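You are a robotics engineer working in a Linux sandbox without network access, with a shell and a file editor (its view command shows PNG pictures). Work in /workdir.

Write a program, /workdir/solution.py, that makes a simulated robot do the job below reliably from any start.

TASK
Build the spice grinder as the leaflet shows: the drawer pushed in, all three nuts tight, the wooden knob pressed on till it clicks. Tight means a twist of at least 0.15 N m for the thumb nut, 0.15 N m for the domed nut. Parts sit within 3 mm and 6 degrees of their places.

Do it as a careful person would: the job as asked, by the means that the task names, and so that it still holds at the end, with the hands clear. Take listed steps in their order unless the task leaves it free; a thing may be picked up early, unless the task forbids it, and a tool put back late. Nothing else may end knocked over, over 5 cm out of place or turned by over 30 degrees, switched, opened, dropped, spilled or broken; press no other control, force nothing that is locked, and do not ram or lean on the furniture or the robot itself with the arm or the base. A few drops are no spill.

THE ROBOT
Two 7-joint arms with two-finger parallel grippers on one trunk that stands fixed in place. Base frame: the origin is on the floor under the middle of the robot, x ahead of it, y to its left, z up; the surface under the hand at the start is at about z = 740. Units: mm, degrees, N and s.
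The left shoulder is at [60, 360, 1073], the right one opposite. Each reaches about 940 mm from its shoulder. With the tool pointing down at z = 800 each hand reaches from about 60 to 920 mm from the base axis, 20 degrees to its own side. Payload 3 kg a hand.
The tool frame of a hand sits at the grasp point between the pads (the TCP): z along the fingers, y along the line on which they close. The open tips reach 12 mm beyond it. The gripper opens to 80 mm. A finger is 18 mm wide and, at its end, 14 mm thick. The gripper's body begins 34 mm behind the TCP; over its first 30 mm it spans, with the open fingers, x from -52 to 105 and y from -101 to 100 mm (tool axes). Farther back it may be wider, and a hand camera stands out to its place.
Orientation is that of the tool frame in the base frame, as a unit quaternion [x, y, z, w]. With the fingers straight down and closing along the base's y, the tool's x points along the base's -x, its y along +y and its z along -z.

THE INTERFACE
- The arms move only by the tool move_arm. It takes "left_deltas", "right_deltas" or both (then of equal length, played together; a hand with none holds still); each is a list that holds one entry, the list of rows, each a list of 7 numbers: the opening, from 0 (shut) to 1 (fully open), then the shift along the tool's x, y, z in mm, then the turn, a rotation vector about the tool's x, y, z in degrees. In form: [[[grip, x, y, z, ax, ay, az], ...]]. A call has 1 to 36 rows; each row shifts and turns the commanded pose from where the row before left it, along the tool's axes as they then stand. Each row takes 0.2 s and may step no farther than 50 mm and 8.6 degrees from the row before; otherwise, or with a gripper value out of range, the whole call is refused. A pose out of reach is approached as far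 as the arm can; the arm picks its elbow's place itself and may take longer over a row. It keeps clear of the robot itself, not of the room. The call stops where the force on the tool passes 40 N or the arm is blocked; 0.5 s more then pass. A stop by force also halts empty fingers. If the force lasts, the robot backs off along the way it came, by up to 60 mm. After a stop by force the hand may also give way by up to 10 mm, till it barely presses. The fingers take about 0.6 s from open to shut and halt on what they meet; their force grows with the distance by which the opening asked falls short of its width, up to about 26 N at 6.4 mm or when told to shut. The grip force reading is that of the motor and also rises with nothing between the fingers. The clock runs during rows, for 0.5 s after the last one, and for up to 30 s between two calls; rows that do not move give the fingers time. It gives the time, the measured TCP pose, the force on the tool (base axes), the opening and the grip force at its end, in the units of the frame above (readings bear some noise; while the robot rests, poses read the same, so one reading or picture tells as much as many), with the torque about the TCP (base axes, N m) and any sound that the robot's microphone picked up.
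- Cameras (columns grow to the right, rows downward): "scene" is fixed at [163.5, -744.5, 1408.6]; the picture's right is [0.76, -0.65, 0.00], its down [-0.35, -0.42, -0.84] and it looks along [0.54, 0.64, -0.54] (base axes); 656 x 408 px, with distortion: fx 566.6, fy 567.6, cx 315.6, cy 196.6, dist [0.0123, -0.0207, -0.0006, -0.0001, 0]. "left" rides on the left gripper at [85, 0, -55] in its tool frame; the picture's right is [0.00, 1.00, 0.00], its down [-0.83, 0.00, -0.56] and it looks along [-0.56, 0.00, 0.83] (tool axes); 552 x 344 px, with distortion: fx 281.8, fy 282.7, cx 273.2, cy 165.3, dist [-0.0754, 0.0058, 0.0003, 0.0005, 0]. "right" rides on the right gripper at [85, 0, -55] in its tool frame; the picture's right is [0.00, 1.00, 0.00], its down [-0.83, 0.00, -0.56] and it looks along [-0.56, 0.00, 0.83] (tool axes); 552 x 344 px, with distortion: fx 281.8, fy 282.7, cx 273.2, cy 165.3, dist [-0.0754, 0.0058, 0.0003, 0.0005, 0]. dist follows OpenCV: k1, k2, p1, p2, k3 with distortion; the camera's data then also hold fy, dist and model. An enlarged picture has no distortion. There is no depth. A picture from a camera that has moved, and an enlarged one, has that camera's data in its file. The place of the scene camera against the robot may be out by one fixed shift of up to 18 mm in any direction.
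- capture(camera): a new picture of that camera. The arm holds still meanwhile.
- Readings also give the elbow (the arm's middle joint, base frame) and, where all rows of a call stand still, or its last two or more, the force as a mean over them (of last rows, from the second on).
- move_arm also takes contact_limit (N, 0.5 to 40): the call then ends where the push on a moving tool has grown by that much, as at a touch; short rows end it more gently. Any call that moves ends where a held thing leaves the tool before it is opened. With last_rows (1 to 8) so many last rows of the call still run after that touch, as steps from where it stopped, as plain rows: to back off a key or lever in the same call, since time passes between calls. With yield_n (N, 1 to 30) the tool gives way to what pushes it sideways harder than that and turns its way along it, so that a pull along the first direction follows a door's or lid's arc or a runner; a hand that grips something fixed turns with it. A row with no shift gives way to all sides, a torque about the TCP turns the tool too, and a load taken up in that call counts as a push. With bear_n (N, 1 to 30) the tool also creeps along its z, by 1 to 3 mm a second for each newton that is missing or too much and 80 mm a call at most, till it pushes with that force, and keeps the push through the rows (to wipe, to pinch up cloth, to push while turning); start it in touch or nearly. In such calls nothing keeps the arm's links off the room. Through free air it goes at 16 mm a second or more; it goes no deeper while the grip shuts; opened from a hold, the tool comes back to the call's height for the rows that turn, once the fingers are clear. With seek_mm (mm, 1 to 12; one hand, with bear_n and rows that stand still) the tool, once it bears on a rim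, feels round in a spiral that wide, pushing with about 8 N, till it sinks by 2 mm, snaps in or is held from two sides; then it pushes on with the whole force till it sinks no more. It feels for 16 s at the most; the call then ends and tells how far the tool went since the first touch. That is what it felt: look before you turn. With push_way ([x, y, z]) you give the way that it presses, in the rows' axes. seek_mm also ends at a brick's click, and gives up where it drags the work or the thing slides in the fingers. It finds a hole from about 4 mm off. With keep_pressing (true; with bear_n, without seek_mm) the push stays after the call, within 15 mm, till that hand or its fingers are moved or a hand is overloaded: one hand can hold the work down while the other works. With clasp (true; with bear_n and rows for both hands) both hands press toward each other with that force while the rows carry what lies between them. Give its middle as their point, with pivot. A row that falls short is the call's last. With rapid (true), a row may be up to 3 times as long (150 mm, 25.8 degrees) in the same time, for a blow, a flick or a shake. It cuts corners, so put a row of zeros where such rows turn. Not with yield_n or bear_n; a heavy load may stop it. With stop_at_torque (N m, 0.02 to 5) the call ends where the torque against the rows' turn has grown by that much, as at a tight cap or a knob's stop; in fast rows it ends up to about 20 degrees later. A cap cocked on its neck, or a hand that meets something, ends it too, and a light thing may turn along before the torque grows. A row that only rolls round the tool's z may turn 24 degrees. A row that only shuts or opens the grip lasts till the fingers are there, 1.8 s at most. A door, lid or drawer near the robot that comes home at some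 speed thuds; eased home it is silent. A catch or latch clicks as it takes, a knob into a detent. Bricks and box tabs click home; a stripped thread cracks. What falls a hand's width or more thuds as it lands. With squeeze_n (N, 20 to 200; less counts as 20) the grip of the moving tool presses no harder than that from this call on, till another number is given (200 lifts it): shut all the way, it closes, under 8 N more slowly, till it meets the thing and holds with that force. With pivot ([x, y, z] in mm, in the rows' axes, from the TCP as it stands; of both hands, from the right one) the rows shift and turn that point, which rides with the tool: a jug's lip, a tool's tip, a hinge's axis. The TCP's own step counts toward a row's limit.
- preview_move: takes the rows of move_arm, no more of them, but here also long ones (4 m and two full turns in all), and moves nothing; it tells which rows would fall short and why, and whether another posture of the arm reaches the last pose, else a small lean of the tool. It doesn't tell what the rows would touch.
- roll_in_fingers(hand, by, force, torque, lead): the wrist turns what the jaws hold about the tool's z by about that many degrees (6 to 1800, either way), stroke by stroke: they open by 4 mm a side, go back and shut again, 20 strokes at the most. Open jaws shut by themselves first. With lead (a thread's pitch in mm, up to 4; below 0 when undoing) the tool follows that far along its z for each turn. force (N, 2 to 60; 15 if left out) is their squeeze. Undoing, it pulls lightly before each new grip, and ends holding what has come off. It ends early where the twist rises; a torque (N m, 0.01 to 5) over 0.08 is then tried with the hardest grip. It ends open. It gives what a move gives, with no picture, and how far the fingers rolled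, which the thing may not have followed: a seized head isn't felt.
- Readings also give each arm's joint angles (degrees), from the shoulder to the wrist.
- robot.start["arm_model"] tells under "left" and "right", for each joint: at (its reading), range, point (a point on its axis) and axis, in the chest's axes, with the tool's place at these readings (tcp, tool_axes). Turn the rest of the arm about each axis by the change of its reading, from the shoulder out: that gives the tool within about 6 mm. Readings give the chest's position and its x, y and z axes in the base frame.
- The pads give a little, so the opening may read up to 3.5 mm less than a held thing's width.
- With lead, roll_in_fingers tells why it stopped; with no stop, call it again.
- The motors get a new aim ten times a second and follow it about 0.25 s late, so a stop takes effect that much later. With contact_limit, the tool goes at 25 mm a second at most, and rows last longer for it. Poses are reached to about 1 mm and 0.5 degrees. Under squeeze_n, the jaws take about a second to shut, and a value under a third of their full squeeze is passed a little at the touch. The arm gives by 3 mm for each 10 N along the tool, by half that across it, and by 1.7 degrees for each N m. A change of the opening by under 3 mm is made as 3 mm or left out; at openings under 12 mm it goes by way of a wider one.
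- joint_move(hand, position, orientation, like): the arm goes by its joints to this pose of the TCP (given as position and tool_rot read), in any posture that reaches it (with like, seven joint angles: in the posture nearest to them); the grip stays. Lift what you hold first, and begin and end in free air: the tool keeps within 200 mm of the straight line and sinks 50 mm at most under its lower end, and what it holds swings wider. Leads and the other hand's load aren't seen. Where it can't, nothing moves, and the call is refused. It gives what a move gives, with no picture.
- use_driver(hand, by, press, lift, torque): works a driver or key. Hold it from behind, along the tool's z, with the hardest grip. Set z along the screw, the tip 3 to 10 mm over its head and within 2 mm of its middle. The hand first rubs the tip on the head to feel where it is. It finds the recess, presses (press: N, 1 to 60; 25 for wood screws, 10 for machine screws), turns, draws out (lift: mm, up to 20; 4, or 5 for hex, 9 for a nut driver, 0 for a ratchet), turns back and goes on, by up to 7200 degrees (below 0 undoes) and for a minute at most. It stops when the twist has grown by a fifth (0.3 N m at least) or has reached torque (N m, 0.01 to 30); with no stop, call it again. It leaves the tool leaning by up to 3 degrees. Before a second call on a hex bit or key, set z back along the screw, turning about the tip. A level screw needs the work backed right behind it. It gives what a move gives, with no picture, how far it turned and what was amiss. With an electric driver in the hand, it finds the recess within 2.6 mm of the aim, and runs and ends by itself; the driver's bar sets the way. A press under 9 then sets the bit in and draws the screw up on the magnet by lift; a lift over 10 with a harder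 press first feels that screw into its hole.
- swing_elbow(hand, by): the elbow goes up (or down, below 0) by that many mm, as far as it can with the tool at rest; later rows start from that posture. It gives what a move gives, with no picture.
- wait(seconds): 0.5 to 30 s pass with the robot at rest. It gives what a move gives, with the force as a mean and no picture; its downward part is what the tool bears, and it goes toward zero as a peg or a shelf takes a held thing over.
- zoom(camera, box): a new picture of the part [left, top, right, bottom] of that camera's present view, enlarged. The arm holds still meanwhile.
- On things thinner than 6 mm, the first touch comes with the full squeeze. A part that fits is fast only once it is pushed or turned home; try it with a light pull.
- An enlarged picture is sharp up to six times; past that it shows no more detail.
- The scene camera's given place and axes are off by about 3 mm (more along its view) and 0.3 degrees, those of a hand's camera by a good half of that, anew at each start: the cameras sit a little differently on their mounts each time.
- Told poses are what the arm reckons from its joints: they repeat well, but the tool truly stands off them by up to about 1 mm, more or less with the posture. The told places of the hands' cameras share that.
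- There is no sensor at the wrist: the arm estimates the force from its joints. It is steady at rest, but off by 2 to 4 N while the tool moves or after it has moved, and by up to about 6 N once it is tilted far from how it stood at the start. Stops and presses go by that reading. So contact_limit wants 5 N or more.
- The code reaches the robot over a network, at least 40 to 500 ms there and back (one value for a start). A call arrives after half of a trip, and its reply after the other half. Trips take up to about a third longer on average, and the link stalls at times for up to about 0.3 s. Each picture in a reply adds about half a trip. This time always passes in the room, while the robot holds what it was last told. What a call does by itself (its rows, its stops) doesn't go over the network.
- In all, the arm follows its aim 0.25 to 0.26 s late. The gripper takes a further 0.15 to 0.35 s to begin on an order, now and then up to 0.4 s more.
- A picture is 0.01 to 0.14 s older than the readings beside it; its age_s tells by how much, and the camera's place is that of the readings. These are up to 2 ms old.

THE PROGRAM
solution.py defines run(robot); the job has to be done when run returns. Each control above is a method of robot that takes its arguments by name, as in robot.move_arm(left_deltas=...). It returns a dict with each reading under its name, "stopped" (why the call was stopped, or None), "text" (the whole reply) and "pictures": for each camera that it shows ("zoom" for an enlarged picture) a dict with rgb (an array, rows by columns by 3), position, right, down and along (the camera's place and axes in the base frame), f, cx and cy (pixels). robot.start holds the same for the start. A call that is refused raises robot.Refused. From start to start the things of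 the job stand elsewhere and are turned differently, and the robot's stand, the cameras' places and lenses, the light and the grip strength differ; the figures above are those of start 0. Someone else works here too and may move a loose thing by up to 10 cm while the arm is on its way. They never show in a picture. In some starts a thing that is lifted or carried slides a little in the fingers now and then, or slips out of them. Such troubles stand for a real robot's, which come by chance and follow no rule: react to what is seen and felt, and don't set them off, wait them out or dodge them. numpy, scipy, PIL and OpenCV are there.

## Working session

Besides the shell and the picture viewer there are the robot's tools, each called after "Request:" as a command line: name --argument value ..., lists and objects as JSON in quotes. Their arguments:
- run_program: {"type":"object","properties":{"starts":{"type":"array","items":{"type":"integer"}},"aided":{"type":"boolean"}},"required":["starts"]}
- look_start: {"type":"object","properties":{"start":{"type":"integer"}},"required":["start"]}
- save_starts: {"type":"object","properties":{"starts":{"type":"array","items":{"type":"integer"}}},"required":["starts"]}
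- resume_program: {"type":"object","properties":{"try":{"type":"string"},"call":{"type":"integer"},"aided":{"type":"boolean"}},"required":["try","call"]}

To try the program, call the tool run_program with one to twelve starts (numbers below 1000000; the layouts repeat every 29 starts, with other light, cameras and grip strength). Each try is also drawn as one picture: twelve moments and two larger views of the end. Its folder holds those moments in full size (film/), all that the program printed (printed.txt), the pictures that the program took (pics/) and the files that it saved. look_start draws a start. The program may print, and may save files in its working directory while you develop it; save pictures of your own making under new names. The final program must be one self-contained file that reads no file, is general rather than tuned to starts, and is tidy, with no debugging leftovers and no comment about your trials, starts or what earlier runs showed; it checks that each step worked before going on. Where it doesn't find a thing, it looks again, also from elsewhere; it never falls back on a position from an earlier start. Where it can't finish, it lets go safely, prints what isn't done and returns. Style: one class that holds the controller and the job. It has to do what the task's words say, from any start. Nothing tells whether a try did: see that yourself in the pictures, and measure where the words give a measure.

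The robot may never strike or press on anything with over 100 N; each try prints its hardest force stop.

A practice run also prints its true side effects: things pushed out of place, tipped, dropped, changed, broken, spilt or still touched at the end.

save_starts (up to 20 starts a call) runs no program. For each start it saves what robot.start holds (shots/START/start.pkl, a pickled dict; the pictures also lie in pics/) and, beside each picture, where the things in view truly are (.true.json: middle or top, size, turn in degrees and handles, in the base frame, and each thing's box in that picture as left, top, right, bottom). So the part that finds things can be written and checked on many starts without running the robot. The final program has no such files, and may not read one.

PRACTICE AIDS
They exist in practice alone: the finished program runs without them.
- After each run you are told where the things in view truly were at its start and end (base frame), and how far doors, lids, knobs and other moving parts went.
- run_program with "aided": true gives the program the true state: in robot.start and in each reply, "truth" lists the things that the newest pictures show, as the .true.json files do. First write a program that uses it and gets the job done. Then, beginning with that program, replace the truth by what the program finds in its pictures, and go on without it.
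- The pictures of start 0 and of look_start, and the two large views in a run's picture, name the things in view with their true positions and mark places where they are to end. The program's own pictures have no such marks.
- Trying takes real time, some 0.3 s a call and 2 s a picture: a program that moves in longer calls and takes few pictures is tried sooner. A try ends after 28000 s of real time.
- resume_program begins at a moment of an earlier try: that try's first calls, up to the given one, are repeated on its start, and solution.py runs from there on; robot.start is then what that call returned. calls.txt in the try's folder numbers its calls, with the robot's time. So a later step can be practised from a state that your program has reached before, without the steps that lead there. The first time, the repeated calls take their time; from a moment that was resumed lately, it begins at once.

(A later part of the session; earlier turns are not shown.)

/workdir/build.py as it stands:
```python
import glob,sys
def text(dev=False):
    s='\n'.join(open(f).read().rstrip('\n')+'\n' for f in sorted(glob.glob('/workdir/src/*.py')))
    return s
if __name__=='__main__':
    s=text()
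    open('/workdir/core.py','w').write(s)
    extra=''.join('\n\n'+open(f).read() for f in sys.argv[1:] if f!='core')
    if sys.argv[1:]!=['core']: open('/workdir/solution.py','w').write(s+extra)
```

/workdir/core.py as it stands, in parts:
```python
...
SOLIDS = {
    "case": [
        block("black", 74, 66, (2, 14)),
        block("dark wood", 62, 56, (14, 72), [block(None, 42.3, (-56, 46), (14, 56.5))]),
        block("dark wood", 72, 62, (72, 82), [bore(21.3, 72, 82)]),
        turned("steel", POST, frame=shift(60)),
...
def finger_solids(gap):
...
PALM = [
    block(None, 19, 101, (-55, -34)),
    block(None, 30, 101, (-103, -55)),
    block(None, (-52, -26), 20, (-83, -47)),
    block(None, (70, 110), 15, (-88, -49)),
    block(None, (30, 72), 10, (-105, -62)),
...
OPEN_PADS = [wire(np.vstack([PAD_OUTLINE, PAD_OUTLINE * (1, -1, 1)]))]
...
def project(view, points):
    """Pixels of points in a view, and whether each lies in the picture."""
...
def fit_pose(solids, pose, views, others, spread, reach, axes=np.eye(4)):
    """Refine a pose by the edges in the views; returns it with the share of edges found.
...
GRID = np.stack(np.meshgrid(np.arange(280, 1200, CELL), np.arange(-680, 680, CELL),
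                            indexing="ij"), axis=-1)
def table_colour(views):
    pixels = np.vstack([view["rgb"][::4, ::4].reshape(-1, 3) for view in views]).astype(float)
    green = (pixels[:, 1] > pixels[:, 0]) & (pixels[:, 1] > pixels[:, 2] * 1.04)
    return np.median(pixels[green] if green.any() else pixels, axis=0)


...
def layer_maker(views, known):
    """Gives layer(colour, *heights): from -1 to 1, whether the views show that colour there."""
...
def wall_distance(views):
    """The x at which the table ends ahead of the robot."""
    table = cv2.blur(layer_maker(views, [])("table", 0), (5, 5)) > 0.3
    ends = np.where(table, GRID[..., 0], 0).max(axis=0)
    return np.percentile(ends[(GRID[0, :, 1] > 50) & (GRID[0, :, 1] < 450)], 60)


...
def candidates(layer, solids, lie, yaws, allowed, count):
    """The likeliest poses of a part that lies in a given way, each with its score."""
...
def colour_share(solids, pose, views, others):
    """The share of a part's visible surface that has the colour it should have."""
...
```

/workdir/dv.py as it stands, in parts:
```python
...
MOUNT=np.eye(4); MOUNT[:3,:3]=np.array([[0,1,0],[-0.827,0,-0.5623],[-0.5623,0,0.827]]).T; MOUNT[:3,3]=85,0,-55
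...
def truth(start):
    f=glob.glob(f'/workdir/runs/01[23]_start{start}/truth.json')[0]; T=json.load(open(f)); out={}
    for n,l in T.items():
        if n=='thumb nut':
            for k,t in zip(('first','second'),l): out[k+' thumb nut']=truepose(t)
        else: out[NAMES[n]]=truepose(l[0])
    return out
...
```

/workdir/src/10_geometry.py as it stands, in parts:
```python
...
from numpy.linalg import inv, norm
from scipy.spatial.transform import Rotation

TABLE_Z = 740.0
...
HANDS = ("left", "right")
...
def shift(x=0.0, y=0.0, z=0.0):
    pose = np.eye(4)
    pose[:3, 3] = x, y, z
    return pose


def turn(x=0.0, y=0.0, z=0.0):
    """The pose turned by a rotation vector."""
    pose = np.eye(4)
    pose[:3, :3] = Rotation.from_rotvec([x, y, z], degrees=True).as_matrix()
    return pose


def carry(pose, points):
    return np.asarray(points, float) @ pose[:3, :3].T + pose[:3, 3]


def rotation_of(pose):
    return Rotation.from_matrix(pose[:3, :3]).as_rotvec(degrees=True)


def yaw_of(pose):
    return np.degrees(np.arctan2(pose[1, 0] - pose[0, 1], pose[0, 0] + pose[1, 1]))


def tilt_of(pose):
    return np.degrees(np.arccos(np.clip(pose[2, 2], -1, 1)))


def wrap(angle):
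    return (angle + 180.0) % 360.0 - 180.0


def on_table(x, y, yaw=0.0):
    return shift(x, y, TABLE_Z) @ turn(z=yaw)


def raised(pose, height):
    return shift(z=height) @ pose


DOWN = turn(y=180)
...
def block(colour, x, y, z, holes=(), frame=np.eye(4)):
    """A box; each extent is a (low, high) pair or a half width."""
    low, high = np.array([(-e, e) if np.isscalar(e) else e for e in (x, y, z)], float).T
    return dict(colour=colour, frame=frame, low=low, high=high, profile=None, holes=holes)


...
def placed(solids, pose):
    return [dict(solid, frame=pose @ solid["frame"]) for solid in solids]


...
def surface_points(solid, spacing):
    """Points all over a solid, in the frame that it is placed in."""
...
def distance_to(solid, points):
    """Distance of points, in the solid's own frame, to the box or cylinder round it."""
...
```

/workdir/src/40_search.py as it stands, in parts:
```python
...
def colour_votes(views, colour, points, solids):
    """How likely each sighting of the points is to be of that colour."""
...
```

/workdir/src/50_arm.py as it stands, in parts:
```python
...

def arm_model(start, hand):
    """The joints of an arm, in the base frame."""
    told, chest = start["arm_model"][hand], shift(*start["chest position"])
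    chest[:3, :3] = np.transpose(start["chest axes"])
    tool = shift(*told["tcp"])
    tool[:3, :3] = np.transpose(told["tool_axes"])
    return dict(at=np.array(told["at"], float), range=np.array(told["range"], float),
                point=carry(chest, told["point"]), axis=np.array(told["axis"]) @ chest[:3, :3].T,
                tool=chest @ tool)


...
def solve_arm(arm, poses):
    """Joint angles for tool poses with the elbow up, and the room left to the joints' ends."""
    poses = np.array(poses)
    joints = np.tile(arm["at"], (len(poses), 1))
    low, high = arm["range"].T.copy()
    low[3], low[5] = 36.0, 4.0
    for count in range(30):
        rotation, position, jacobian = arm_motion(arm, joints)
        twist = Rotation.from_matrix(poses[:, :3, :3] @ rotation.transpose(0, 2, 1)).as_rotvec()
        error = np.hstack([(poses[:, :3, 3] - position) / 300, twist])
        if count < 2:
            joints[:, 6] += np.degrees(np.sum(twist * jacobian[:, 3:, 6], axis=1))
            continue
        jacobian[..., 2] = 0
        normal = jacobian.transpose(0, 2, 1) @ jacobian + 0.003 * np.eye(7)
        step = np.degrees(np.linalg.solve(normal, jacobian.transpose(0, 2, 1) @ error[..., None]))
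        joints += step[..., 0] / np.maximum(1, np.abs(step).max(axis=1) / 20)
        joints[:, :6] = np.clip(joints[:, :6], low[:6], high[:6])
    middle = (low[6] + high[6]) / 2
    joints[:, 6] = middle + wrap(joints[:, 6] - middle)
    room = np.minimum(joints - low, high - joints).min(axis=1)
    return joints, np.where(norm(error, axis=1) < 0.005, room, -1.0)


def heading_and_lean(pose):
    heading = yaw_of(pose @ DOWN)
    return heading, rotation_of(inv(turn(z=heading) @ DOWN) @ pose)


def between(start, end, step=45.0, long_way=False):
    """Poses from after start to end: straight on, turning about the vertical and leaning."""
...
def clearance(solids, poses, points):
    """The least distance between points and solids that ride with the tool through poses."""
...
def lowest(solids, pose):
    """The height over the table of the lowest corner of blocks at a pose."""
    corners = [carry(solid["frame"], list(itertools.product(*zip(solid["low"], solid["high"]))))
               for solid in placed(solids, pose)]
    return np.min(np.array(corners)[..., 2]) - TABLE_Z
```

```bash
cd /workdir; python - <<'EOF'
s=open('src/50_arm.py').read()
s=s.replace("low[3], low[5] = 36.0, 4.0","low[3], low[4], high[4] = 36.0, -135.0, 135.0")
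s=s.replace("        jacobian[..., 2] = 0\n","        jacobian = jacobian * EASE\n")
s=s.replace("joints += step[..., 0] / np.maximum","joints += EASE * step[..., 0] / np.maximum")
s=s.replace('''def arm_model(start''','''# The arm avoids swinging its elbow, which is the third joint's work.
EASE = np.array([1, 1, 0.25, 1, 1, 1, 1])


def arm_model(start''')
open('src/50_arm.py','w').write(s)
EOF
cat > src/25_holds.py <<'EOF'
# Where each part belongs in the case's frame, in the leaflet's order; the height at
# which its underside first meets what it goes on; and the part that guides it there.
SEATS = {
    "drawer": (shift(0, -20, 14.3), None, "case"),
    "ring": (shift(z=70.5), 82, "case"),
    "shaft": (shift(z=70), 93, "case"),
    "hopper": (shift(z=82), 93, "case"),
    "bridge": (shift(z=124), 147, "case"),
    "first thumb nut": (shift(60, 0, 132), 147, "case"),
    "second thumb nut": (shift(-60, 0, 132), 147, "case"),
    "bushing": (shift(z=126), 173, "bridge"),
    "collar": (shift(z=141), 173, "shaft"),
    "crank": (shift(44, 0, 150), 173, "shaft"),
    "domed nut": (shift(z=160), 173, "shaft"),
    "knob": (shift(90, 0, 158), 175, "crank"),
}

# Round parts: the height of the grasp point on the axis, and the width there.
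ROUND_HOLDS = {
    "ring": (23, 51.5), "shaft": (75, 11), "first thumb nut": (15, 23),
    "second thumb nut": (15, 23), "bushing": (20, 25.5), "collar": (14, 39),
    "domed nut": (15, 24.5), "knob": (29, 29),
}


def is_round(name):
    return name in ROUND_HOLDS or name == "hopper"


def basic_holds(name):
    """Grasps in a part's frame, as (tool pose, width, whether it serves for fitting)."""
    around, both_ways = range(0, 360, 15), (0, 180)
    if name in ROUND_HOLDS:
        height, width = ROUND_HOLDS[name]
        return [(shift(z=height) @ turn(z=a) @ DOWN, width, True) for a in around]
    if name == "hopper":
        return [(turn(z=a) @ shift(0, 43.5, 36.5) @ turn(x=-29.5) @ turn(z=b) @ DOWN, 3.6, True)
                for a in around for b in both_ways]
    if name == "case":
        return [(shift(0, y, 83.5) @ turn(z=a) @ DOWN, 42.8, True)
                for y in (-40.7, 40.7) for a in both_ways]
    if name == "drawer":
        sides = [(shift(x, y, 36) @ turn(z=a) @ DOWN, 5, (y, a) == (-8, 90))
                 for x in (-39, 39) for y in (-8, 40) for a in (90, -90)]
        ends = [(shift(0, y, z) @ turn(z=a) @ DOWN, width, False)
                for y, z, width in ((-40, 46, 8), (59.5, 36, 5)) for a in both_ways]
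        return sides + ends
    if name == "bridge":
        return [(shift(x, 0, 14.3) @ turn(z=a) @ DOWN, 27.5, abs(x) == 29)
                for x in (-29, 29, 0, -52, 52) for a in both_ways]
    arm = [(shift(x, 0, 13.7) @ turn(z=a) @ DOWN, 15, x == -20)
           for x in (-20, 2, 24) for a in both_ways]
    return arm + [(shift(46, 0, 25) @ turn(z=a) @ DOWN, 8.4, False) for a in around[::2]]


def holds(name, pose, for_fitting):
    """The ways to take a part as it lies. Leaning ones reach farther, and stand it up."""
    lying = tilt_of(pose) > 45
    pitches = range(-135, 136, 15) if lying else (0,) if for_fitting else range(-30, 31, 10)
    rolls = (0, -6, 6, -12, 12) if name in ("case", "bridge") and not for_fitting else (0,)
    found = []
    for (basic, width, fits), pitch, roll in itertools.product(basic_holds(name), pitches, rolls):
        grasp = basic @ turn(y=pitch)
        if lying and (for_fitting or abs((pose @ grasp)[2, 1]) > 0.1 or (pose @ grasp)[2, 2] > -0.6):
            continue
        if fits or not for_fitting:
            corner = 12 * np.cos(np.radians(pitch)) + 9 * abs(np.sin(np.radians(pitch)))
            grasp = grasp if lying else raised(grasp, corner - 12)
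            found.append(dict(grasp=grasp, taken=raised(grasp, abs(roll) / 4) @ turn(x=roll),
                              width=width, opening=min(80, width + (9 if name == "case" else 17)),
                              cost=abs(pitch) / 5 + abs(roll) + 4 * (not fits)))
    return found


def resting(name, tilt=0):
    """The pose of a part that lies at the origin, tipped over by tilt."""
    if name in ("bridge", "case", "leaflet"):
        return shift(z=10 * (name == "bridge"))
    points = np.vstack([surface_points(s, 2) for s in placed(SOLIDS[name], turn(y=tilt))])
    return shift(z=-points[:, 2].min()) @ turn(y=tilt)


@functools.cache
def cloud(name):
    """Points all over a part, to keep clear of."""
    spacing = {"leaflet": 10, "case": 6, "drawer": 5}.get(name, 3.5)
    return np.vstack([surface_points(solid, spacing) for solid in SOLIDS[name]])

EOF
cat > src/60_robot.py <<'EOF'

# ---------------------------------------------------------------- the robot and the job

CAMERA_MOUNT = shift(85, 0, -55) @ turn(y=-34.21) @ turn(z=90)
STANDBY = {"left": shift(430, 500, 1040) @ DOWN, "right": shift(430, -500, 1040) @ DOWN}
# Rounds of looks over the table: x, lean, y of the left hand, y of the right hand.
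SURVEYS = (
    ((480, 20, 380, -60), (690, 0, 380, -60), (690, 0, 120, -330), (480, 20, 120, -330)),
    ((420, 15, 20, -450), (740, 10, 220, -250), (740, 10, 480, -150), (420, 15, 480, 20)),
)
SEARCH_ORDER = ("leaflet", "case", "drawer", "hopper", "bridge", "rest", "crank", "ring", "knob",
                "collar", "bushing", "first thumb nut", "second thumb nut", "domed nut", "shaft")
# In the case's frame: room round the case, and for the drawer and the hand that brings it.
CASE_ROOM = block(None, 110, 102, (-5, 300))
DRAWER_ROOM = (block(None, (-58, 80), (-222, 0), (11, 300)),
               block(None, (-85, 160), (-290, 0), (70, 300)))
HIGH = TABLE_Z + 235
TIGHT = 0.3


class GrinderBuilder:
    """Drives both arms and builds the grinder. A step that fails raises RuntimeError."""

    def __init__(self, robot):
        self.robot = robot
        self.reading = dict(robot.start)
        self.arms = {hand: arm_model(robot.start, hand) for hand in HANDS}
        self.opening = dict.fromkeys(HANDS, 80.0)
        self.camera_fix = {}
        self.table_colour = {}
        self.loose = {}
        self.fitted = {}
        self.load = None

    # ------------------------------------------------------------ moving

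    def call(self, control, **arguments):
        reply = getattr(self.robot, control)(**arguments)
        self.reading.update(reply)
        return reply

    def tool(self, hand):
        pose = shift(*self.reading[hand + "_position"])
        pose[:3, :3] = Rotation.from_quat(self.reading[hand + "_tool_rot"]).as_matrix()
        return pose

    def gap(self, hand):
        return self.reading[hand + "_finger_gap"]

    def rows(self, hand, poses):
        steps = [inv(a) @ b for a, b in zip([self.tool(hand)] + poses, poses)]
        return [[self.opening[hand] / 80, *map(float, step[:3, 3]), *map(float, rotation_of(step))]
                for step in steps]

    def follow(self, hand, poses, **options):
        """Move through poses; tells whether that went without a stop."""
        for first in range(0, len(poses), 36):
            rows = self.rows(hand, poses[first:first + 36])
            if self.call("move_arm", **{hand + "_deltas": [rows]}, **options)["stopped"]:
                return False
        return True

    def move(self, hand, pose, step=40.0, **options):
        return self.follow(hand, between(self.tool(hand), pose, step), **options)

    def stay(self, hand, rows=1, **options):
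        return self.follow(hand, [self.tool(hand)] * rows, **options)

    def set_opening(self, hand, opening):
        self.opening[hand] = float(opening)
        self.stay(hand)

    def settle(self, hand, pose, tolerance=0.25):
        """Repeat a short move until the measured pose is the one asked for."""
        for _ in range(8):
            error = inv(self.tool(hand)) @ pose
            if max(norm(error[:2, 3]), abs(error[2, 3]) / 2, norm(rotation_of(error))) < tolerance:
                break
            self.move(hand, pose)

    def withdraw(self, hand, distance):
        self.move(hand, self.tool(hand) @ shift(z=-distance), step=15)

    # ------------------------------------------------------------ where things are

    def pose_of(self, name):
        if self.load and self.load["name"] == name:
            return self.tool(self.load["hand"]) @ inv(self.load["grasp"])
        return self.pose_of("case") @ self.fitted[name] if name in self.fitted else self.loose[name]

    def names(self, *without):
        return [name for name in [*self.loose, *self.fitted] if name not in without]

    def solids(self, *without):
        return [s for name in self.names(*without) for s in placed(SOLIDS[name], self.pose_of(name))]

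    def points(self, *without):
        return np.vstack([carry(self.pose_of(name), cloud(name)) for name in self.names(*without)])

    def carried(self, hand):
        """The solids of what a hand holds, in its tool frame."""
        if self.load and self.load["hand"] == hand:
            return placed(SOLIDS[self.load["name"]], inv(self.load["grasp"]))
        return []

    # ------------------------------------------------------------ paths

    def route(self, hand, goal, floor):
        """A path up, across and down to the goal that is in reach and clear of things."""
        start, load = self.tool(hand), self.carried(hand)
        moving = PALM + finger_solids(self.gap(hand) if load else 80) + load
        points = self.points(self.load["name"] if load else None) if self.loose else np.zeros((0, 3))
        base = max(floor, min(start[2, 3], goal[2, 3]))
        inward = np.array([560, np.clip((start[1, 3] + goal[1, 3]) / 2, -350, 350)])
        ways = itertools.product((14, 5), base + np.arange(0, 200, 25), (False, True), (False, True))
        for margin, height, by_middle, long_way in ways:
            first, last = (raised(pose, max(0, height - pose[2, 3])) for pose in (start, goal))
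            stops = [first, last]
            if by_middle:
                stops[1:1] = [shift(*(inward - pose[:2, 3]), height - pose[2, 3]) @ pose for pose in stops]
            legs = [between(a, b, long_way=long_way and 2 * k + 2 == len(stops))
                    for k, (a, b) in enumerate(zip(stops, stops[1:]))]
            across = [pose for leg in legs for pose in leg]
            up, down = between(start, first), between(last, goal)
            joints, room = solve_arm(self.arms[hand], up + across + down)
            if room[len(up):].min() < 1 or np.abs(np.diff(joints, axis=0)).max() > 60:
                continue
            fine = [p for a, b in zip([first] + across, across) for p in between(a, b, 20)]
            if clearance(moving, fine, points) > margin:
                return up + across + down
        raise RuntimeError(f"there is no free path for the {hand} hand")

    def travel(self, hand, goal, floor=HIGH):
        if not self.follow(hand, self.route(hand, goal, floor)):
            raise RuntimeError(f"the {hand} hand was stopped on its way")
        if norm(self.tool(hand)[:3, 3] - goal[:3, 3]) > 12:
            raise RuntimeError(f"the {hand} hand fell short")

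    def stand_by(self, *hands):
        for hand in hands:
            if norm(self.tool(hand)[:3, 3] - STANDBY[hand][:3, 3]) > 20:
                self.travel(hand, STANDBY[hand])

    def strain(self, hand, poses, opening, points):
        """How awkward each tool pose is to get into along the tool; infinite where it can't be."""
        backed = [pose @ shift(z=-45) for pose in poses]
        room = solve_arm(self.arms[hand], poses + backed)[1].reshape(2, -1).min(axis=0)
        costs, fingers = np.full(len(poses), np.inf), finger_solids(opening)
        for k in np.flatnonzero(room > 4):
            way = between(backed[k], poses[k], 16)
            palm = min(clearance(PALM, way, points), lowest(PALM, poses[k]))
            tips = clearance(fingers, way, points)
            if palm > 3.5 and tips > 1.0 and lowest(fingers, poses[k]) > 0.8:
                costs[k] = (max(0, 15 - palm) ** 2 / 12 + max(0, 8 - tips) ** 2 / 6
                            + max(0, 25 - room[k]) / 3 + abs(heading_and_lean(poses[k])[0]) / 90)
        return costs

    def plan(self, name, goals, for_fitting):
        """The best hand, hold and goal for taking a part to one of the goals, or None."""
        pose, points = self.pose_of(name), self.points(name)
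        options, known = [], {}
        for hand in HANDS:
            side = (1 if hand == "left" else -1) * pose[1, 3]
            ways = holds(name, pose, for_fitting)
            for opening in {way["opening"] for way in ways} if side > -190 else ():
                alike = [way for way in ways if way["opening"] == opening
                         and clearance(PALM, [way["taken"]], cloud(name)) > 3]
                costs = self.strain(hand, [pose @ way["taken"] for way in alike], opening, points)
                options += [(cost + way["cost"] - min(side, 100) / 40, hand, way)
                            for cost, way in zip(costs, alike) if cost < np.inf]
        best, choice = np.inf, None
        for cost, hand, way in sorted(options, key=lambda option: option[0])[:60]:
            if cost >= best:
                break
            targets = [goal @ way["grasp"] for goal, _ in goals]
            keys = [(hand, *np.round(target[:3], 2).flat) for target in targets]
            fresh = [k for k, key in enumerate(keys) if key not in known]
            if fresh:
                costs = self.strain(hand, [targets[k] for k in fresh], way["width"] + 9, points)
                known.update(zip([keys[k] for k in fresh], costs))
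            for (goal, extra), key, target in zip(goals, keys, targets):
                swing = abs(wrap(heading_and_lean(target)[0] - heading_and_lean(pose @ way["grasp"])[0]))
                if cost + extra + known[key] + swing / 120 < best:
                    best, choice = cost + extra + known[key] + swing / 120, (hand, way, goal)
        return choice

    # ------------------------------------------------------------ seeing

    def view_of(self, hand, picture):
        camera = shift(*picture["position"])
        axes = np.transpose([picture["right"], picture["down"], picture["along"]])
        camera[:3, :3] = Rotation.from_matrix(axes).as_matrix()
        tool = self.tool(hand)
        return dict(rgb=np.ascontiguousarray(picture["rgb"], np.uint8), told=inv(tool) @ camera,
                    camera=tool @ self.camera_fix.get(hand, CAMERA_MOUNT), tool=tool, hand=hand,
                    fx=picture["f"], fy=picture.get("fy", picture["f"]), cx=picture["cx"],
                    cy=picture["cy"], dist=picture.get("dist", [0.0] * 5),
                    table=self.table_colour.get(hand),
                    hands=placed(finger_solids(self.gap(hand)), tool))

    def look(self, hand, around=None):
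        """A view from a hand's camera; enlarged round some points, if they are given."""
        if around is None:
            return self.view_of(hand, self.call("capture", camera=hand)["pictures"][hand])
        whole = self.view_of(hand, self.robot.start["pictures"][hand])
        size = np.array(whole["rgb"].shape[1::-1])
        pixels = np.clip(project(whole, around)[0], 0, size)
        half = size / 2 * np.clip(((np.ptp(pixels, axis=0) + 36) / size).max(), 1 / 5, 1)
        middle = np.clip((pixels.min(axis=0) + pixels.max(axis=0)) / 2, half, size - half)
        box = [int(value) for value in (*(middle - half), *(middle + half))]
        return self.view_of(hand, self.call("zoom", camera=hand, box=box)["pictures"]["zoom"])

    def calibrate(self, views):
        """Find how each camera truly sits, from the open fingers in its views."""
        for hand in HANDS:
            own = [view for view in views if view["hand"] == hand]
            in_tool = [dict(view, camera=CAMERA_MOUNT, hands=[]) for view in own]
            offset, found = fit_pose(OPEN_PADS, np.eye(4), in_tool, [], (3, 3, 3, 0.01, 0.01, 0.01), 9)
            if found < 0.4:
                raise RuntimeError(f"the {hand} camera does not show its fingers")
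            self.camera_fix[hand], self.table_colour[hand] = inv(offset) @ CAMERA_MOUNT, table_colour(own)
            for view in own:
                view.update(camera=view["tool"] @ self.camera_fix[hand], table=self.table_colour[hand])

    def sweep(self, stations):
        """Views of the table from both hands."""
        views = []
        for number, (x, lean, *sides) in enumerate(stations):
            goals = {hand: shift(x, y, 1020) @ DOWN @ turn(y=lean) for hand, y in zip(HANDS, sides)}
            if number == 0:
                for hand in sorted(HANDS, key=lambda h: -abs(goals[h][1, 3])):
                    self.travel(hand, goals[hand], floor=1020)
            else:
                rows = {hand: self.rows(hand, between(self.tool(hand), goals[hand])) for hand in HANDS}
                count = max(map(len, rows.values())) + 1
                self.call("move_arm", **{
                    hand + "_deltas": [own + [own[0][:1] + [0.0] * 6] * (count - len(own))]
                    for hand, own in rows.items()})
            for hand in HANDS:
                views.append(self.look(hand))
                views[-1]["hands"] += placed(self.carried(hand), self.tool(hand))
        return views

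    def search(self, name, views, known, wall):
        """The pose of a thing on the table, or None if nothing in the views is like it."""
        solids = list(SOLIDS[name])
        for part, pose in self.fitted.items() if name == "case" else ():
            solids += placed(SOLIDS[part], pose)
        tilt = 80 * (name == "knob")
        if name == "leaflet":
            yaws = range(-114, -65, 3)
        elif is_round(name):
            yaws = range(0, 360 if tilt else 1, 20)
        else:
            yaws = range(0, 180 if name in ("bridge", "rest") else 360, 8)
        allowed = GRID[..., 0] < wall - (70 if name == "leaflet" else 20)
        best, choice = 0.0, None
        for score, pose in candidates(layer_maker(views, known), solids, resting(name, tilt), yaws, allowed, 3):
            pose, edges = fit_pose(solids, pose, views, known, (3, 3, 1, 0.5, 0.5, 10 if tilt else 4), 8)
            colours = colour_share(solids, pose, views, known)
            if min(score, edges, colours) > 0.27 and score + 2 * edges + colours > best:
                best, choice = score + 2 * edges + colours, pose
        return choice

    def survey(self):
        """Find everything that lies on the table, from further places where need be."""
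        wanted = [name for name in SEARCH_ORDER if name not in self.fitted
                  and not (self.load and self.load["name"] == name)]
        views, found = [], {}
        for stations in SURVEYS:
            views += self.sweep(stations)
            if len(self.camera_fix) < len(HANDS):
                self.calibrate(views)
            known, wall = [], wall_distance(views)
            for name in wanted:
                if found.get(name) is None:
                    found[name] = self.search(name, views, known, wall)
                if found[name] is not None:
                    self.loose[name] = found[name]
                    for part in [name, *self.fitted] if name == "case" else [name]:
                        known += placed(SOLIDS[part], self.pose_of(part))
            missing = [name for name in wanted if found[name] is None]
            if not missing:
                return views
        raise RuntimeError("not found: " + ", ".join(missing))

    def measure(self, name, views, spread, reach=5.0, axes=np.eye(4), pose=None):
        """The pose of a part near where it should be, or None if it is not seen there."""
        others = self.solids(name)
        pose = self.pose_of(name) if pose is None else pose
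        pose, edges = fit_pose(SOLIDS[name], pose, views, others, spread, reach, axes)
        colours = colour_share(SOLIDS[name], pose, views, others)
        return pose if edges > 0.25 and colours > 0.25 else None

    def relocate(self, name, view):
        """Measure a part on the table anew; it may lie flat or be propped up."""
        lying = tilt_of(self.loose[name]) > 45
        spread = (3, 3, 0.8, 0.3, 0.3, 5 if lying else 2)
        if name == "crank":
            spread = (3, 3, 2, 4, 4, 2)
        pose = self.measure(name, [view], spread, reach=7)
        if pose is None:
            raise RuntimeError(f"the {name} is not where it was")
        self.loose[name] = levelled(pose) if tilt_of(pose) < 3 else pose

    def check_load(self, views):
        """Measure how the part lies in the fingers."""
        hand, name = self.load["hand"], self.load["name"]
        if self.gap(hand) < self.load["width"] / 2:
            self.load = None
            raise RuntimeError(f"the {name} slipped out of the fingers")
        pose = self.measure(name, views, (2, 0.2, 2, 0.7, 4, 0.7), 7, axes=self.tool(hand))
        if pose is not None:
            self.load["grasp"] = inv(pose) @ self.tool(hand)

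EOF
python - <<'EOF'
s=open('/workdir/src/10_geometry.py').read()
s=s.replace('''def raised(''','''def levelled(pose):
    return shift(*pose[:3, 3]) @ turn(z=yaw_of(pose))


def raised(''')
open('/workdir/src/10_geometry.py','w').write(s)
EOF
python -c "
from dv import *
print(CAMERA_MOUNT-MOUNT)
for n,a in (('hopper',None),): print(basic_holds(n)[0][0], DOWN@turn(x=29.5))"
```

```text
[[ 0.  0.  0.  0.]
 [ 0.  0.  0.  0.]
 [ 0.  0. -0.  0.]
 [ 0.  0.  0.  0.]]
[[-1.    0.    0.    0.  ]
 [-0.    0.87 -0.49 43.5 ]
 [-0.   -0.49 -0.87 36.5 ]
 [ 0.    0.    0.    1.  ]] [[-1.    0.    0.    0.  ]
 [ 0.    0.87 -0.49  0.  ]
 [-0.   -0.49 -0.87  0.  ]
 [ 0.    0.    0.    1.  ]]
```

```bash
cd /workdir; sed -i 's/(y, a) == (-8, 90)/(y, a) == (-22, 90)/; s/for y in (-8, 40) for a in (90, -90)/for y in (-22, 40) for a in (90, -90)/' src/25_holds.py
cat > src/70_job.py <<'EOF'
    def check_neighbours(self, name, view):
        """Stop if something that should show near a part is gone from its place."""
        for other in self.loose:
            if norm(self.loose[other][:2, 3] - self.loose[name][:2, 3]) < 170:
                solids = placed(SOLIDS[other], self.loose[other])
                colour = main_colour(solids)
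                points = np.vstack([surface_points(s, 2) for s in solids if s["colour"] == colour])
                votes = colour_votes([view], colour, points, self.solids())
                if len(votes) > 0.15 * len(points) and votes.mean() < 0.15:
                    raise RuntimeError(f"the {other} has been moved")

    def opening_side(self, views):
        """Above 0 if the case's dark opening shows where it is expected, below 0 if opposite."""
        face = np.array([(x, -56.3, z) for x in range(-35, 36, 5) for z in range(20, 52, 5)])
        closed = [dict(solid, holes=()) for solid in self.solids()]
        evidence = 0.0
        for sign, yaw in ((1, 0), (-1, 180)):
            points = carry(self.loose["case"] @ turn(z=yaw), face)
            dark, wood = (colour_votes(views, c, points, closed).sum() for c in ("black", "dark wood"))
            evidence += sign * (dark - wood)
        return evidence / len(face)

    # ------------------------------------------------------------ taking and putting down

    def pick(self, name, hand, way):
        self.stand_by(*set(HANDS) - {hand})
        self.opening[hand] = way["opening"]
        before = self.loose[name] @ way["taken"] @ shift(z=-45)
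        self.travel(hand, raised(before, HIGH - before[2, 3]))
        self.check_neighbours(name, self.look(hand))
        if not self.move(hand, before):
            raise RuntimeError(f"the hand met something over the {name}")
        self.relocate(name, self.look(hand, carry(self.loose[name], cloud(name))))
        grasp = self.loose[name] @ way["taken"]
        self.settle(hand, grasp @ shift(z=-40), 0.6)
        if not self.move(hand, grasp, step=5, contact_limit=10):
            self.withdraw(hand, 45)
            raise RuntimeError(f"the fingers met something at the {name}")
        self.settle(hand, grasp, 0.6)
        self.set_opening(hand, 0)
        if abs(self.gap(hand) - way["width"]) > min(4.0, way["width"] / 2):
            self.set_opening(hand, way["opening"])
            self.withdraw(hand, 45)
            raise RuntimeError(f"the fingers missed the {name}")
        self.load = dict(hand=hand, name=name, grasp=way["grasp"], width=way["width"])
        self.move(hand, raised(self.tool(hand), 22), step=6)
        self.check_load([])

    def let_go(self):
        """Open the fingers and draw them back; returns where the part was left."""
        hand, name = self.load["hand"], self.load["name"]
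        pose = self.pose_of(name)
        self.set_opening(hand, self.gap(hand) + 9)
        self.load, self.loose[name] = None, pose
        self.withdraw(hand, 45)
        return pose

    def put_down(self, goal):
        hand, name = self.load["hand"], self.load["name"]
        self.travel(hand, raised(goal, 18) @ self.load["grasp"], floor=0)
        self.check_load([self.look(hand, carry(self.pose_of(name), cloud(name)))])
        self.settle(hand, raised(goal, 12) @ self.load["grasp"], 0.6)
        self.move(hand, raised(goal, -2) @ self.load["grasp"], step=3,
                  contact_limit=14 if name == "case" else 6)
        left = self.let_go()
        self.loose[name] = on_table(*left[:2, 3], yaw_of(left))

    def free_places(self, name, case):
        """Poses on the table, each with a cost, where a part is handy and in no one's way."""
        radius = norm(cloud(name)[:, :2], axis=1).max()
        points = self.points(name)
        low, tall = (cKDTree(points[points[:, 2] > TABLE_Z + z, :2]) for z in (-5, 35))
        rooms = [CASE_ROOM, *(() if "drawer" in self.fitted else DRAWER_ROOM)]
        spots = []
        for x, y in itertools.product(range(440, 741, 20), range(-440, 441, 20)):
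            local = carry(inv(case), (x, y, TABLE_Z + np.ptp(cloud(name)[:, 2])))
            free = min(low.query((x, y))[0] - 25, tall.query((x, y))[0] - 45,
                       *(distance_to(room, local) for room in rooms)) - radius
            if free > 0:
                way = norm(self.pose_of(name)[:2, 3] - (x, y))
                spots.append((way / 60 + max(0, 35 - free) / 6, x, y))
        yaws = range(0, 360, 30) if is_round(name) else range(-135, -44, 30) if name == "drawer" \
            else (-45, 0, 45, 135, 180, 225)
        chosen = []
        for cost, x, y in sorted(spots):
            if all(np.hypot(x - u, y - v) > 60 for _, u, v in chosen):
                chosen.append((cost, x, y))
        return [(on_table(x, y, yaw), cost) for cost, x, y in chosen[:6] for yaw in yaws]

    def bring(self, name, goals, case):
        """Take a part to one of some places on the table, first moving what hems it in."""
        for _ in range(3):
            choice = None if self.covered(name) else self.plan(name, goals, False)
            if choice:
                self.pick(name, *choice[:2])
                self.put_down(choice[2])
                return
            self.set_aside(self.neighbour(name), case, depth=1)
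        raise RuntimeError(f"the {name} cannot be taken")

    def set_aside(self, name, case, depth=0):
        goals = self.free_places(name, case)
        if depth == 0:
            return self.bring(name, goals, case)
        choice = self.plan(name, goals, False)
        if choice is None:
            raise RuntimeError(f"the {name} cannot be taken")
        self.pick(name, *choice[:2])
        self.put_down(choice[2])

    def covered(self, name):
        """Whether something lies on a part."""
        return clearance(SOLIDS[name], [raised(self.loose[name], 7)], self.points(name)) < -0.5

    def neighbour(self, name):
        """The nearest small part beside a given one."""
        own = cKDTree(carry(self.loose[name], cloud(name)))
        gaps = {other: own.query(carry(pose, cloud(other)))[0].min()
                for other, pose in self.loose.items() if other in SEATS and other != name}
        if min(gaps.values(), default=np.inf) > 90:
            raise RuntimeError(f"the {name} is out of reach")
        return min(gaps, key=gaps.get)

    def take(self, name, lead=np.eye(4)):
        """Pick a part up in a hold that can fit it; returns its seat on the case."""
        for _ in range(4):
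            case, seat = self.loose["case"], SEATS[name][0]
            yaws = range(0, 360, 15) if is_round(name) else (0, 180) if name == "bridge" else (0,)
            goals = [(case @ seat @ turn(z=yaw) @ lead, 0) for yaw in yaws]
            choice = None if self.covered(name) else self.plan(name, goals, True)
            if choice:
                self.pick(name, *choice[:2])
                return inv(case) @ choice[2] @ inv(lead)
            if self.covered(name):
                self.set_aside(self.neighbour(name), case)
            else:
                self.set_aside(name, case)
        raise RuntimeError(f"no hold was found for the {name}")

    # ------------------------------------------------------------ the steps

    def in_the_way(self, case):
        """The things that would hinder the work with the case at this pose."""
        names = []
        for name in self.loose:
            if name != "case" and norm(self.loose[name][:2, 3] - case[:2, 3]) < 520:
                points = carry(inv(case) @ self.loose[name], cloud(name)[::5])
                lane = () if name == "drawer" or "drawer" in self.fitted else DRAWER_ROOM
                if any(distance_to(room, points).min() < 0 for room in (CASE_ROOM, *lane)):
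                    names.append(name)
        return names

    def station_case(self):
        """Have the case where both hands can work on it, with room before its opening."""
        now = self.loose["case"]
        x, y, yaw = *now[:2, 3], wrap(yaw_of(now) + 90)
        handy = 555 < x < 715 and -85 < y < 125 and abs(yaw) < 115
        stations = [(0.0, now)] if handy else []
        for u, v, a in itertools.product(range(580, 701, 20), range(-60, 101, 20), range(-105, 106, 15)):
            cost = (6 + np.hypot(u - x, v - y) / 60 + np.hypot(u - 650, v - 20) / 50
                    + abs(wrap(a - yaw)) / 60 + abs(a) / 100)
            stations.append((cost, on_table(u, v, a - 90)))
        options = []
        for cost, station in stations:
            names = self.in_the_way(station)
            if not {"leaflet", "rest", "bridge"} & set(names):
                options.append((cost + 7 * len(names), station, names))
        for _, station, names in sorted(options, key=lambda option: option[0])[:40]:
            if station is now or names or self.plan("case", [(station, 0)], False):
                for name in names:
                    self.set_aside(name, station)
                if station is not now:
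                    self.bring("case", [(station, 0)], station)
                return
        raise RuntimeError("there is no room to work on the case")

    def aim(self, name, seat):
        """Measure the case and the part in hand; returns the pose the part is to reach."""
        hand, guide = self.load["hand"], SEATS[name][2]
        view = self.look(hand)
        case = self.measure("case", [view], (2, 2, 1, 0.25, 0.25, 1), reach=6)
        if case is None:
            raise RuntimeError("the case is not where it was")
        self.loose["case"] = case
        held = carry(self.pose_of(name), cloud(name))
        close = self.look(hand, held) if np.ptp(held, axis=0).max() < 70 else view
        self.check_load([close])
        goal = case @ seat
        if guide != "case":
            spread = (0.8, 0.8, 0.3, 0.4, 0.4, 0.5)
            pose = self.measure(guide, [view, close], spread, reach=3)
            if pose is not None:
                self.fitted[guide] = inv(case) @ pose
                top = (0, 0, 0) if guide == "bridge" else (46, 0, 25) if guide == "crank" else (0, 0, 95)
                offset = carry(pose, top) - carry(case @ SEATS[guide][0], top)
                goal = shift(*offset[:2]) @ goal
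        return goal

    def lower(self, name, seat, slack):
        """Lower the part in hand on to its seat, until it is no more than slack above it."""
        hand, entry = self.load["hand"], SEATS[name][1] - seat[2, 3]
        top = self.points(*self.loose.keys() - {"case"}, name)[:, 2].max() - TABLE_Z - seat[2, 3]
        goal = self.loose["case"] @ seat
        self.travel(hand, raised(goal, max(top, entry) + 12) @ self.load["grasp"], floor=0)
        if top > entry + 10:
            goal = self.aim(name, seat)
            self.settle(hand, raised(goal, top + 8) @ self.load["grasp"], 0.6)

        def left():
            return self.pose_of(name)[2, 3] - goal[2, 3]

        for _ in range(3):
            self.move(hand, raised(goal, entry + 8) @ self.load["grasp"], step=10)
            goal = self.aim(name, seat)
            self.settle(hand, raised(goal, entry + 2.5) @ self.load["grasp"])
            self.move(hand, raised(goal, -2) @ self.load["grasp"], step=3, contact_limit=6)
            if left() > slack:
                down = [float(v) for v in -self.tool(hand)[2, :3]]
                self.stay(hand, 4, bear_n=9, seek_mm=4, push_way=down)
            if left() <= slack:
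                return
            self.move(hand, raised(self.tool(hand), max(0, entry + 8 - left())), step=5)
        raise RuntimeError(f"the {name} does not go on")

    def confirm(self, hand, name, seat, tolerance=2.5):
        """Look whether a part that was let go sits in its seat."""
        self.fitted[name] = seat
        self.loose.pop(name, None)
        view = self.look(hand)
        case = self.measure("case", [view], (2, 2, 1, 0.25, 0.25, 1), reach=6)
        if case is not None:
            self.loose["case"] = case
        close = self.look(hand, carry(self.pose_of(name), cloud(name)))
        pose = self.measure(name, [close], (1, 1, 3, 2, 2, 1), reach=7)
        if pose is not None:
            self.fitted[name] = inv(self.loose["case"]) @ pose
        error = inv(seat) @ self.fitted[name]
        return pose is not None and norm(error[:3, 3]) < tolerance and tilt_of(error) < 5

    def fit_part(self, name):
        seat = self.take(name)
        hand = self.load["hand"]
        self.lower(name, seat, 6.5 if name == "bridge" else 2.0)
        self.let_go()
        if not self.confirm(hand, name, seat):
            raise RuntimeError(f"the {name} is not seated")

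    def fit_drawer(self):
        seat = self.take("drawer", lead=shift(y=-48))
        hand = self.load["hand"]
        self.travel(hand, self.loose["case"] @ seat @ shift(0, -122, 10) @ self.load["grasp"], floor=0)
        for side, rise in ((0, 0), (0, 0), (1, 0), (-1, 0), (0, 1), (0, -1)):
            goal = self.aim("drawer", seat) @ shift(side, 0, 1.2 + rise)
            self.settle(hand, goal @ shift(y=-112) @ self.load["grasp"])
            self.move(hand, goal @ shift(y=-46) @ self.load["grasp"], step=4, contact_limit=6)
            if (inv(goal) @ self.pose_of("drawer"))[1, 3] > -60:
                break
            self.move(hand, goal @ shift(y=-114) @ self.load["grasp"], step=5)
        else:
            raise RuntimeError("the drawer does not go in")
        self.let_go()
        self.fitted["drawer"] = inv(self.loose["case"]) @ self.loose.pop("drawer")
        self.push_drawer(hand)

    def push_drawer(self, hand):
        seat = SEATS["drawer"][0]
        touch = shift(0, -72, 30) @ turn(z=90) @ DOWN
        for force in (7, 10, 14):
            before = self.pose_of("drawer") @ shift(y=-12) @ touch
            self.opening[hand] = 0.0
            self.move(hand, raised(before, 55))
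            self.move(hand, before, step=15)
            self.move(hand, self.loose["case"] @ seat @ shift(y=3) @ touch, step=3, contact_limit=force)
            self.move(hand, self.tool(hand) @ shift(x=12), step=6)
            self.opening[hand] = 80.0
            self.withdraw(hand, 50)
            if self.confirm(hand, "drawer", seat, 1.5):
                return
        raise RuntimeError("the drawer is not home")

    def screw(self, hand, turns, torque):
        """Turn a nut down by at most so many turns; tells whether it came up tight."""
        left = 360.0 * turns
        while left > 6:
            reply = self.call("roll_in_fingers", hand=hand, by=min(left, 1800), force=15,
                              torque=torque, lead=1.0)
            self.opening[hand] = self.gap(hand)
            if "twist" in (reply["stopped"] or ""):
                return True
            if reply["stopped"] or reply["fingers rolled"] < 1:
                raise RuntimeError("the fingers lost the nut")
            left -= reply["fingers rolled"]
        return False

    def start_nut(self, name, turns):
        """Put a nut on its thread and run it down; tells whether it came up tight."""
        seat = self.take(name)
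        hand = self.load["hand"]
        self.lower(name, seat, 8.0)
        self.fitted[name] = inv(self.loose["case"]) @ self.pose_of(name)
        self.load = None
        del self.loose[name]
        tight = self.screw(hand, turns, TIGHT)
        self.withdraw(hand, 45)
        self.confirm(hand, name, seat)
        return tight

    def tighten(self, name):
        """Take hold of a nut that is on its thread, and turn it tight."""
        height, width = ROUND_HOLDS[name]
        grasps = [levelled(self.pose_of(name)) @ shift(z=height) @ turn(z=a) @ DOWN for a in range(0, 360, 15)]
        costs = {hand: self.strain(hand, grasps, width + 12, self.points(name)) for hand in HANDS}
        hand = min(HANDS, key=lambda h: costs[h].min() + norm(self.tool(h)[:3, 3] - grasps[0][:3, 3]) / 100)
        grasp = grasps[np.argmin(costs[hand])]
        self.stand_by(*set(HANDS) - {hand})
        self.opening[hand] = width + 12
        self.travel(hand, raised(grasp, 45))
        hold = inv(levelled(self.pose_of(name))) @ grasp
        self.confirm(hand, name, self.fitted[name])
        grasp = levelled(self.pose_of(name)) @ hold
        self.settle(hand, raised(grasp, 20), 0.5)
        self.move(hand, grasp, step=4, contact_limit=8)
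        self.settle(hand, grasp, 0.4)
        tight = self.screw(hand, 8, TIGHT)
        self.withdraw(hand, 45)
        if not (self.confirm(hand, name, SEATS[name][0]) and tight):
            raise RuntimeError(f"the {name} is not tight")

    def find_opening(self, views):
        """Settle which way round the case stands."""
        evidence = self.opening_side(views)
        if abs(evidence) < 0.4:
            evidence += self.opening_side(self.sweep(SURVEYS[1]))
        if evidence < 0:
            self.loose["case"] = self.loose["case"] @ turn(z=180)

    def steps(self):
        return [
            ("find", lambda: self.find_opening(self.survey())),
            ("case", self.station_case),
            ("drawer", self.fit_drawer),
            *[(name, functools.partial(self.fit_part, name)) for name in ("ring", "shaft", "hopper", "bridge")],
            ("first thumb nut", lambda: self.start_nut("first thumb nut", 5.4)),
            ("second thumb nut", lambda: self.start_nut("second thumb nut", 9)),
            ("tighten", lambda: self.tighten("first thumb nut")),
            *[(name, functools.partial(self.fit_part, name)) for name in ("bushing", "collar")],
        ]


def run(robot):
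    GrinderBuilder(robot).build()
EOF
sed -i 's/^from scipy.spatial.transform import Rotation/from scipy.spatial import cKDTree\nfrom scipy.spatial.transform import Rotation/' src/10_geometry.py
cat >> src/40_search.py <<'EOF'


def main_colour(solids):
    return max(solids, key=lambda solid: np.prod(solid["high"] - solid["low"]))["colour"]
EOF
cat > devhooks.py <<'EOF'
import pickle, time, os, traceback, glob
np.set_printoptions(precision=2, suppress=True, linewidth=200)
LOG = open('log.txt', 'w', buffering=1)
VIEWS = []
def log(*a): print(*a, file=LOG)
def show(P): return 'None' if P is None else f"{P[:3,3].round(2)} y{yaw_of(P):.2f} t{tilt_of(P):.2f}"
_fit = fit_pose; LAST = {}
def fit_pose(*a, **k):
    P, q = _fit(*a, **k); LAST.update(q=q, P=P); return P, q
_share = colour_share
def colour_share(*a):
    c = _share(*a); LAST['c'] = c; return c
TRUE = {'spice grinder case':'case','grinder drawer':'drawer','grinding ring':'ring','cone shaft':'shaft','copper hopper':'hopper','iron bridge':'bridge','white bushing':'bushing','notched collar':'collar','red crank':'crank','domed nut':'domed nut','wooden knob':'knob','thumb nut':'thumb nut'}
class Dev(GrinderBuilder):
    n = 0; truth = {}; nv = 0; t0 = time.time()
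    def call(self, control, **kw):
        r = super().call(control, **kw); self.n += 1
        seen = {}
        for t in r.get('truth') or []: seen.setdefault(TRUE.get(t['name']), []).append(t)
        self.truth.update(seen)
        extra = ' | '.join(l[:200] for l in r['text'].split('\n') if not l.startswith(('left_','right_','chest','clock','left joints','right joints','stops so','stopped')))
        if control not in ('capture', 'zoom'):
            hs = [kw['hand']] if 'hand' in kw else [h for h in HANDS if h + '_deltas' in kw]; h = hs[0]
            opts = {k: v for k, v in kw.items() if not k.endswith('deltas') and k not in ('hand', 'push_way')}
            if r['stopped'] or extra or opts or VERBOSE:
                log(f"   #{self.n} {r['clock']:.0f}s {h[0]} {opts} p{r[h+'_position']} F{r[h+'_wrist_force']} gap {r[h+'_finger_gap']} {(r['stopped'] or '')[:90]} {extra}")
        return r
    def look(self, hand, around=None):
        v = super().look(hand, around); self.nv += 1; v['n'] = self.n
        pickle.dump(dict({k: x for k, x in v.items() if k != 'rgb'}, png=cv2.imencode('.png', v['rgb'][..., ::-1])[1], poses={n: self.pose_of(n) for n in self.names()}, truth=dict(self.truth), load=self.load, fitted=dict(self.fitted)), open(f'v{self.n:04}.pkl', 'wb'))
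        return v
    def measure(self, name, views, *a, **k):
        P0 = self.pose_of(name); P = super().measure(name, views, *a, **k)
        if views:
            Q = LAST['P']; T = self.truth.get('thumb nut' if 'thumb' in name else name); s = ''
            if T:
                size = max(x['high'][2] for x in SOLIDS[name][:2] if x['frame'][2,2] > .9) if name not in ('case', 'crank') else 147 if name == 'case' else 25
                c = carry(Q, (0, 0, size / 2)); t = min(T, key=lambda t: norm(c - t['centre']))
                s = f"true-err {c - t['centre']} yaw {t['yaw']} tilt {t['tilt']}"
            d = inv(views[0]['tool'])[:3, :3]
            log(f"  see #{views[-1]['n']} {name}: {'OK' if P is not None else 'FAIL'} q{LAST['q']:.2f} c{LAST['c']:.2f} {show(Q)} moved(tool) {d @ (Q - P0)[:3, 3]} {d @ rotation_of(Q @ inv(P0))} {s}")
        return P
    def settle(self, hand, pose, tolerance=0.25):
        n = self.n; super().settle(hand, pose, tolerance); e = inv(pose) @ self.tool(hand)
        if self.n - n > 4 or VERBOSE: log(f"  settle {self.n - n} calls err {e[:3,3]} {rotation_of(e)}")
    def pick(self, name, hand, way):
        P = self.loose[name] @ way['taken']; h, lean = heading_and_lean(P)
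        log(f" pick {name} {hand} at {P[:3,3].round(0)} heading {h:.0f} lean {lean.round(0)}"); super().pick(name, hand, way); log(f"  gap {self.gap(hand)}")
    def put_down(self, goal): log(f" put down {show(goal)}"); super().put_down(goal)
    def survey(self):
        v = super().survey(); log(' survey', {n[:6]: (*P[:2, 3].round().tolist(), round(yaw_of(P))) for n, P in self.loose.items()}); return v
    def opening_side(self, views):
        e = super().opening_side(views); log('  opening evidence', round(e, 2)); return e
    def confirm(self, hand, name, seat, *a):
        ok = super().confirm(hand, name, seat, *a); log(f"  confirm {name} {ok} {show(inv(seat) @ self.fitted[name]) if name in self.fitted else ''}"); return ok
    STATE = ('opening', 'camera_fix', 'table_colour', 'loose', 'fitted', 'load', 'arms', 'n', 'lens')
    def mark(self, label):
        log(f"== {label} (call {self.n}, {self.reading['clock']:.0f} s, real {time.time() - self.t0:.0f})")
        pickle.dump({k: getattr(self, k, None) for k in self.STATE}, open(f'state{self.n:04}.pkl', 'wb'))
    def devrun(self, first=None, last=None):
        go = first is None
        for label, step in self.steps():
            go = go or label == first
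            if go:
                self.mark(label)
                try: step()
                except Exception: log(traceback.format_exc()[-900:]); print('FAILED', label); return
                if label == last: break
        self.mark('end')
VERBOSE = False
def resumed(robot, tr, n):
    b = Dev(robot); b.__dict__.update(pickle.load(open(f'/workdir/runs/{tr}/state{n:04}.pkl', 'rb'))); return b
def run(robot):
    Dev(robot).devrun()
EOF
python - <<'EOF'
s=open('/workdir/src/60_robot.py').read()
s=s.replace('self.robot.start["pictures"][hand])','self.lens[hand])')
s=s.replace('''        self.camera_fix = {}
''','''        self.lens = {}
        self.camera_fix = {}
''')
s=s.replace('''            return self.view_of(hand, self.call("capture", camera=hand)["pictures"][hand])''','''            self.lens[hand] = self.call("capture", camera=hand)["pictures"][hand]
            return self.view_of(hand, self.lens[hand])''')
open('/workdir/src/60_robot.py','w').write(s)
EOF
cat > e1.py <<'EOF'
VERBOSE=True
def run(robot):
    print(os.getcwd(), os.path.exists('/workdir/poses.pkl'))
    Dev(robot).devrun(last='bridge')
EOF
python build.py devhooks.py e1.py; python -c "import solution"; rm -f log.txt
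```

```text
(no output)
```

Request:
run_program --starts '[1]' --aided true

```text
start 1: the program ran to its end; ended at 54 s after 23 calls; force stops 0; side effects: grinder drawer is still touched; picture: runs/015_start1/film.png
truly, at the start (base frame, mm): spice grinder case middle [707.0, 21.0, 813.0], turned -96.0 degrees; grinder drawer middle [674.0, 173.0, 762.0], turned -89.0 degrees; grinding ring middle [474.0, 0.0, 751.0], turned 90.0 degrees; cone shaft middle [759.0, 292.0, 791.0], turned -108.0 degrees; copper hopper middle [505.0, 264.0, 761.0], turned 15.0 degrees; iron bridge middle [729.0, -166.0, 754.0], turned -102.0 degrees; white bushing middle [835.0, 12.0, 747.0], turned -68.0 degrees; notched collar middle [745.0, -362.0, 744.0], turned 55.0 degrees; red crank middle [596.0, -285.0, 752.0], turned 74.0 degrees; thumb nut middle [529.0, -314.0, 747.0], turned 17.0 degrees; thumb nut middle [579.0, -118.0, 747.0], turned 94.0 degrees; domed nut middle [546.0, 50.0, 749.0], turned 24.0 degrees; wooden knob middle [504.0, -146.0, 754.0], turned -142.0 degrees; grinder parts rest middle [702.0, -160.0, 745.0], turned -102.0 degrees; leaflet middle [909.0, -348.0, 873.0], turned -90.0 degrees
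truly, at the end (base frame, mm): spice grinder case middle [707.0, 21.0, 813.0], turned -96.0 degrees; grinder drawer middle [673.0, 172.0, 785.0], turned -89.0 degrees; cone shaft middle [759.0, 292.0, 791.0], turned -108.0 degrees; iron bridge middle [729.0, -166.0, 754.0], turned -102.0 degrees; white bushing middle [835.0, 12.0, 747.0], turned -68.0 degrees; notched collar middle [745.0, -362.0, 744.0], turned 55.0 degrees; red crank middle [596.0, -285.0, 752.0], turned 74.0 degrees; thumb nut middle [529.0, -314.0, 747.0], turned 17.0 degrees; thumb nut middle [579.0, -118.0, 747.0], turned 94.0 degrees; wooden knob middle [504.0, -146.0, 754.0], turned -142.0 degrees; grinder parts rest middle [702.0, -160.0, 745.0], turned -102.0 degrees
/workdir/runs/015_start1 True
FAILED case
```

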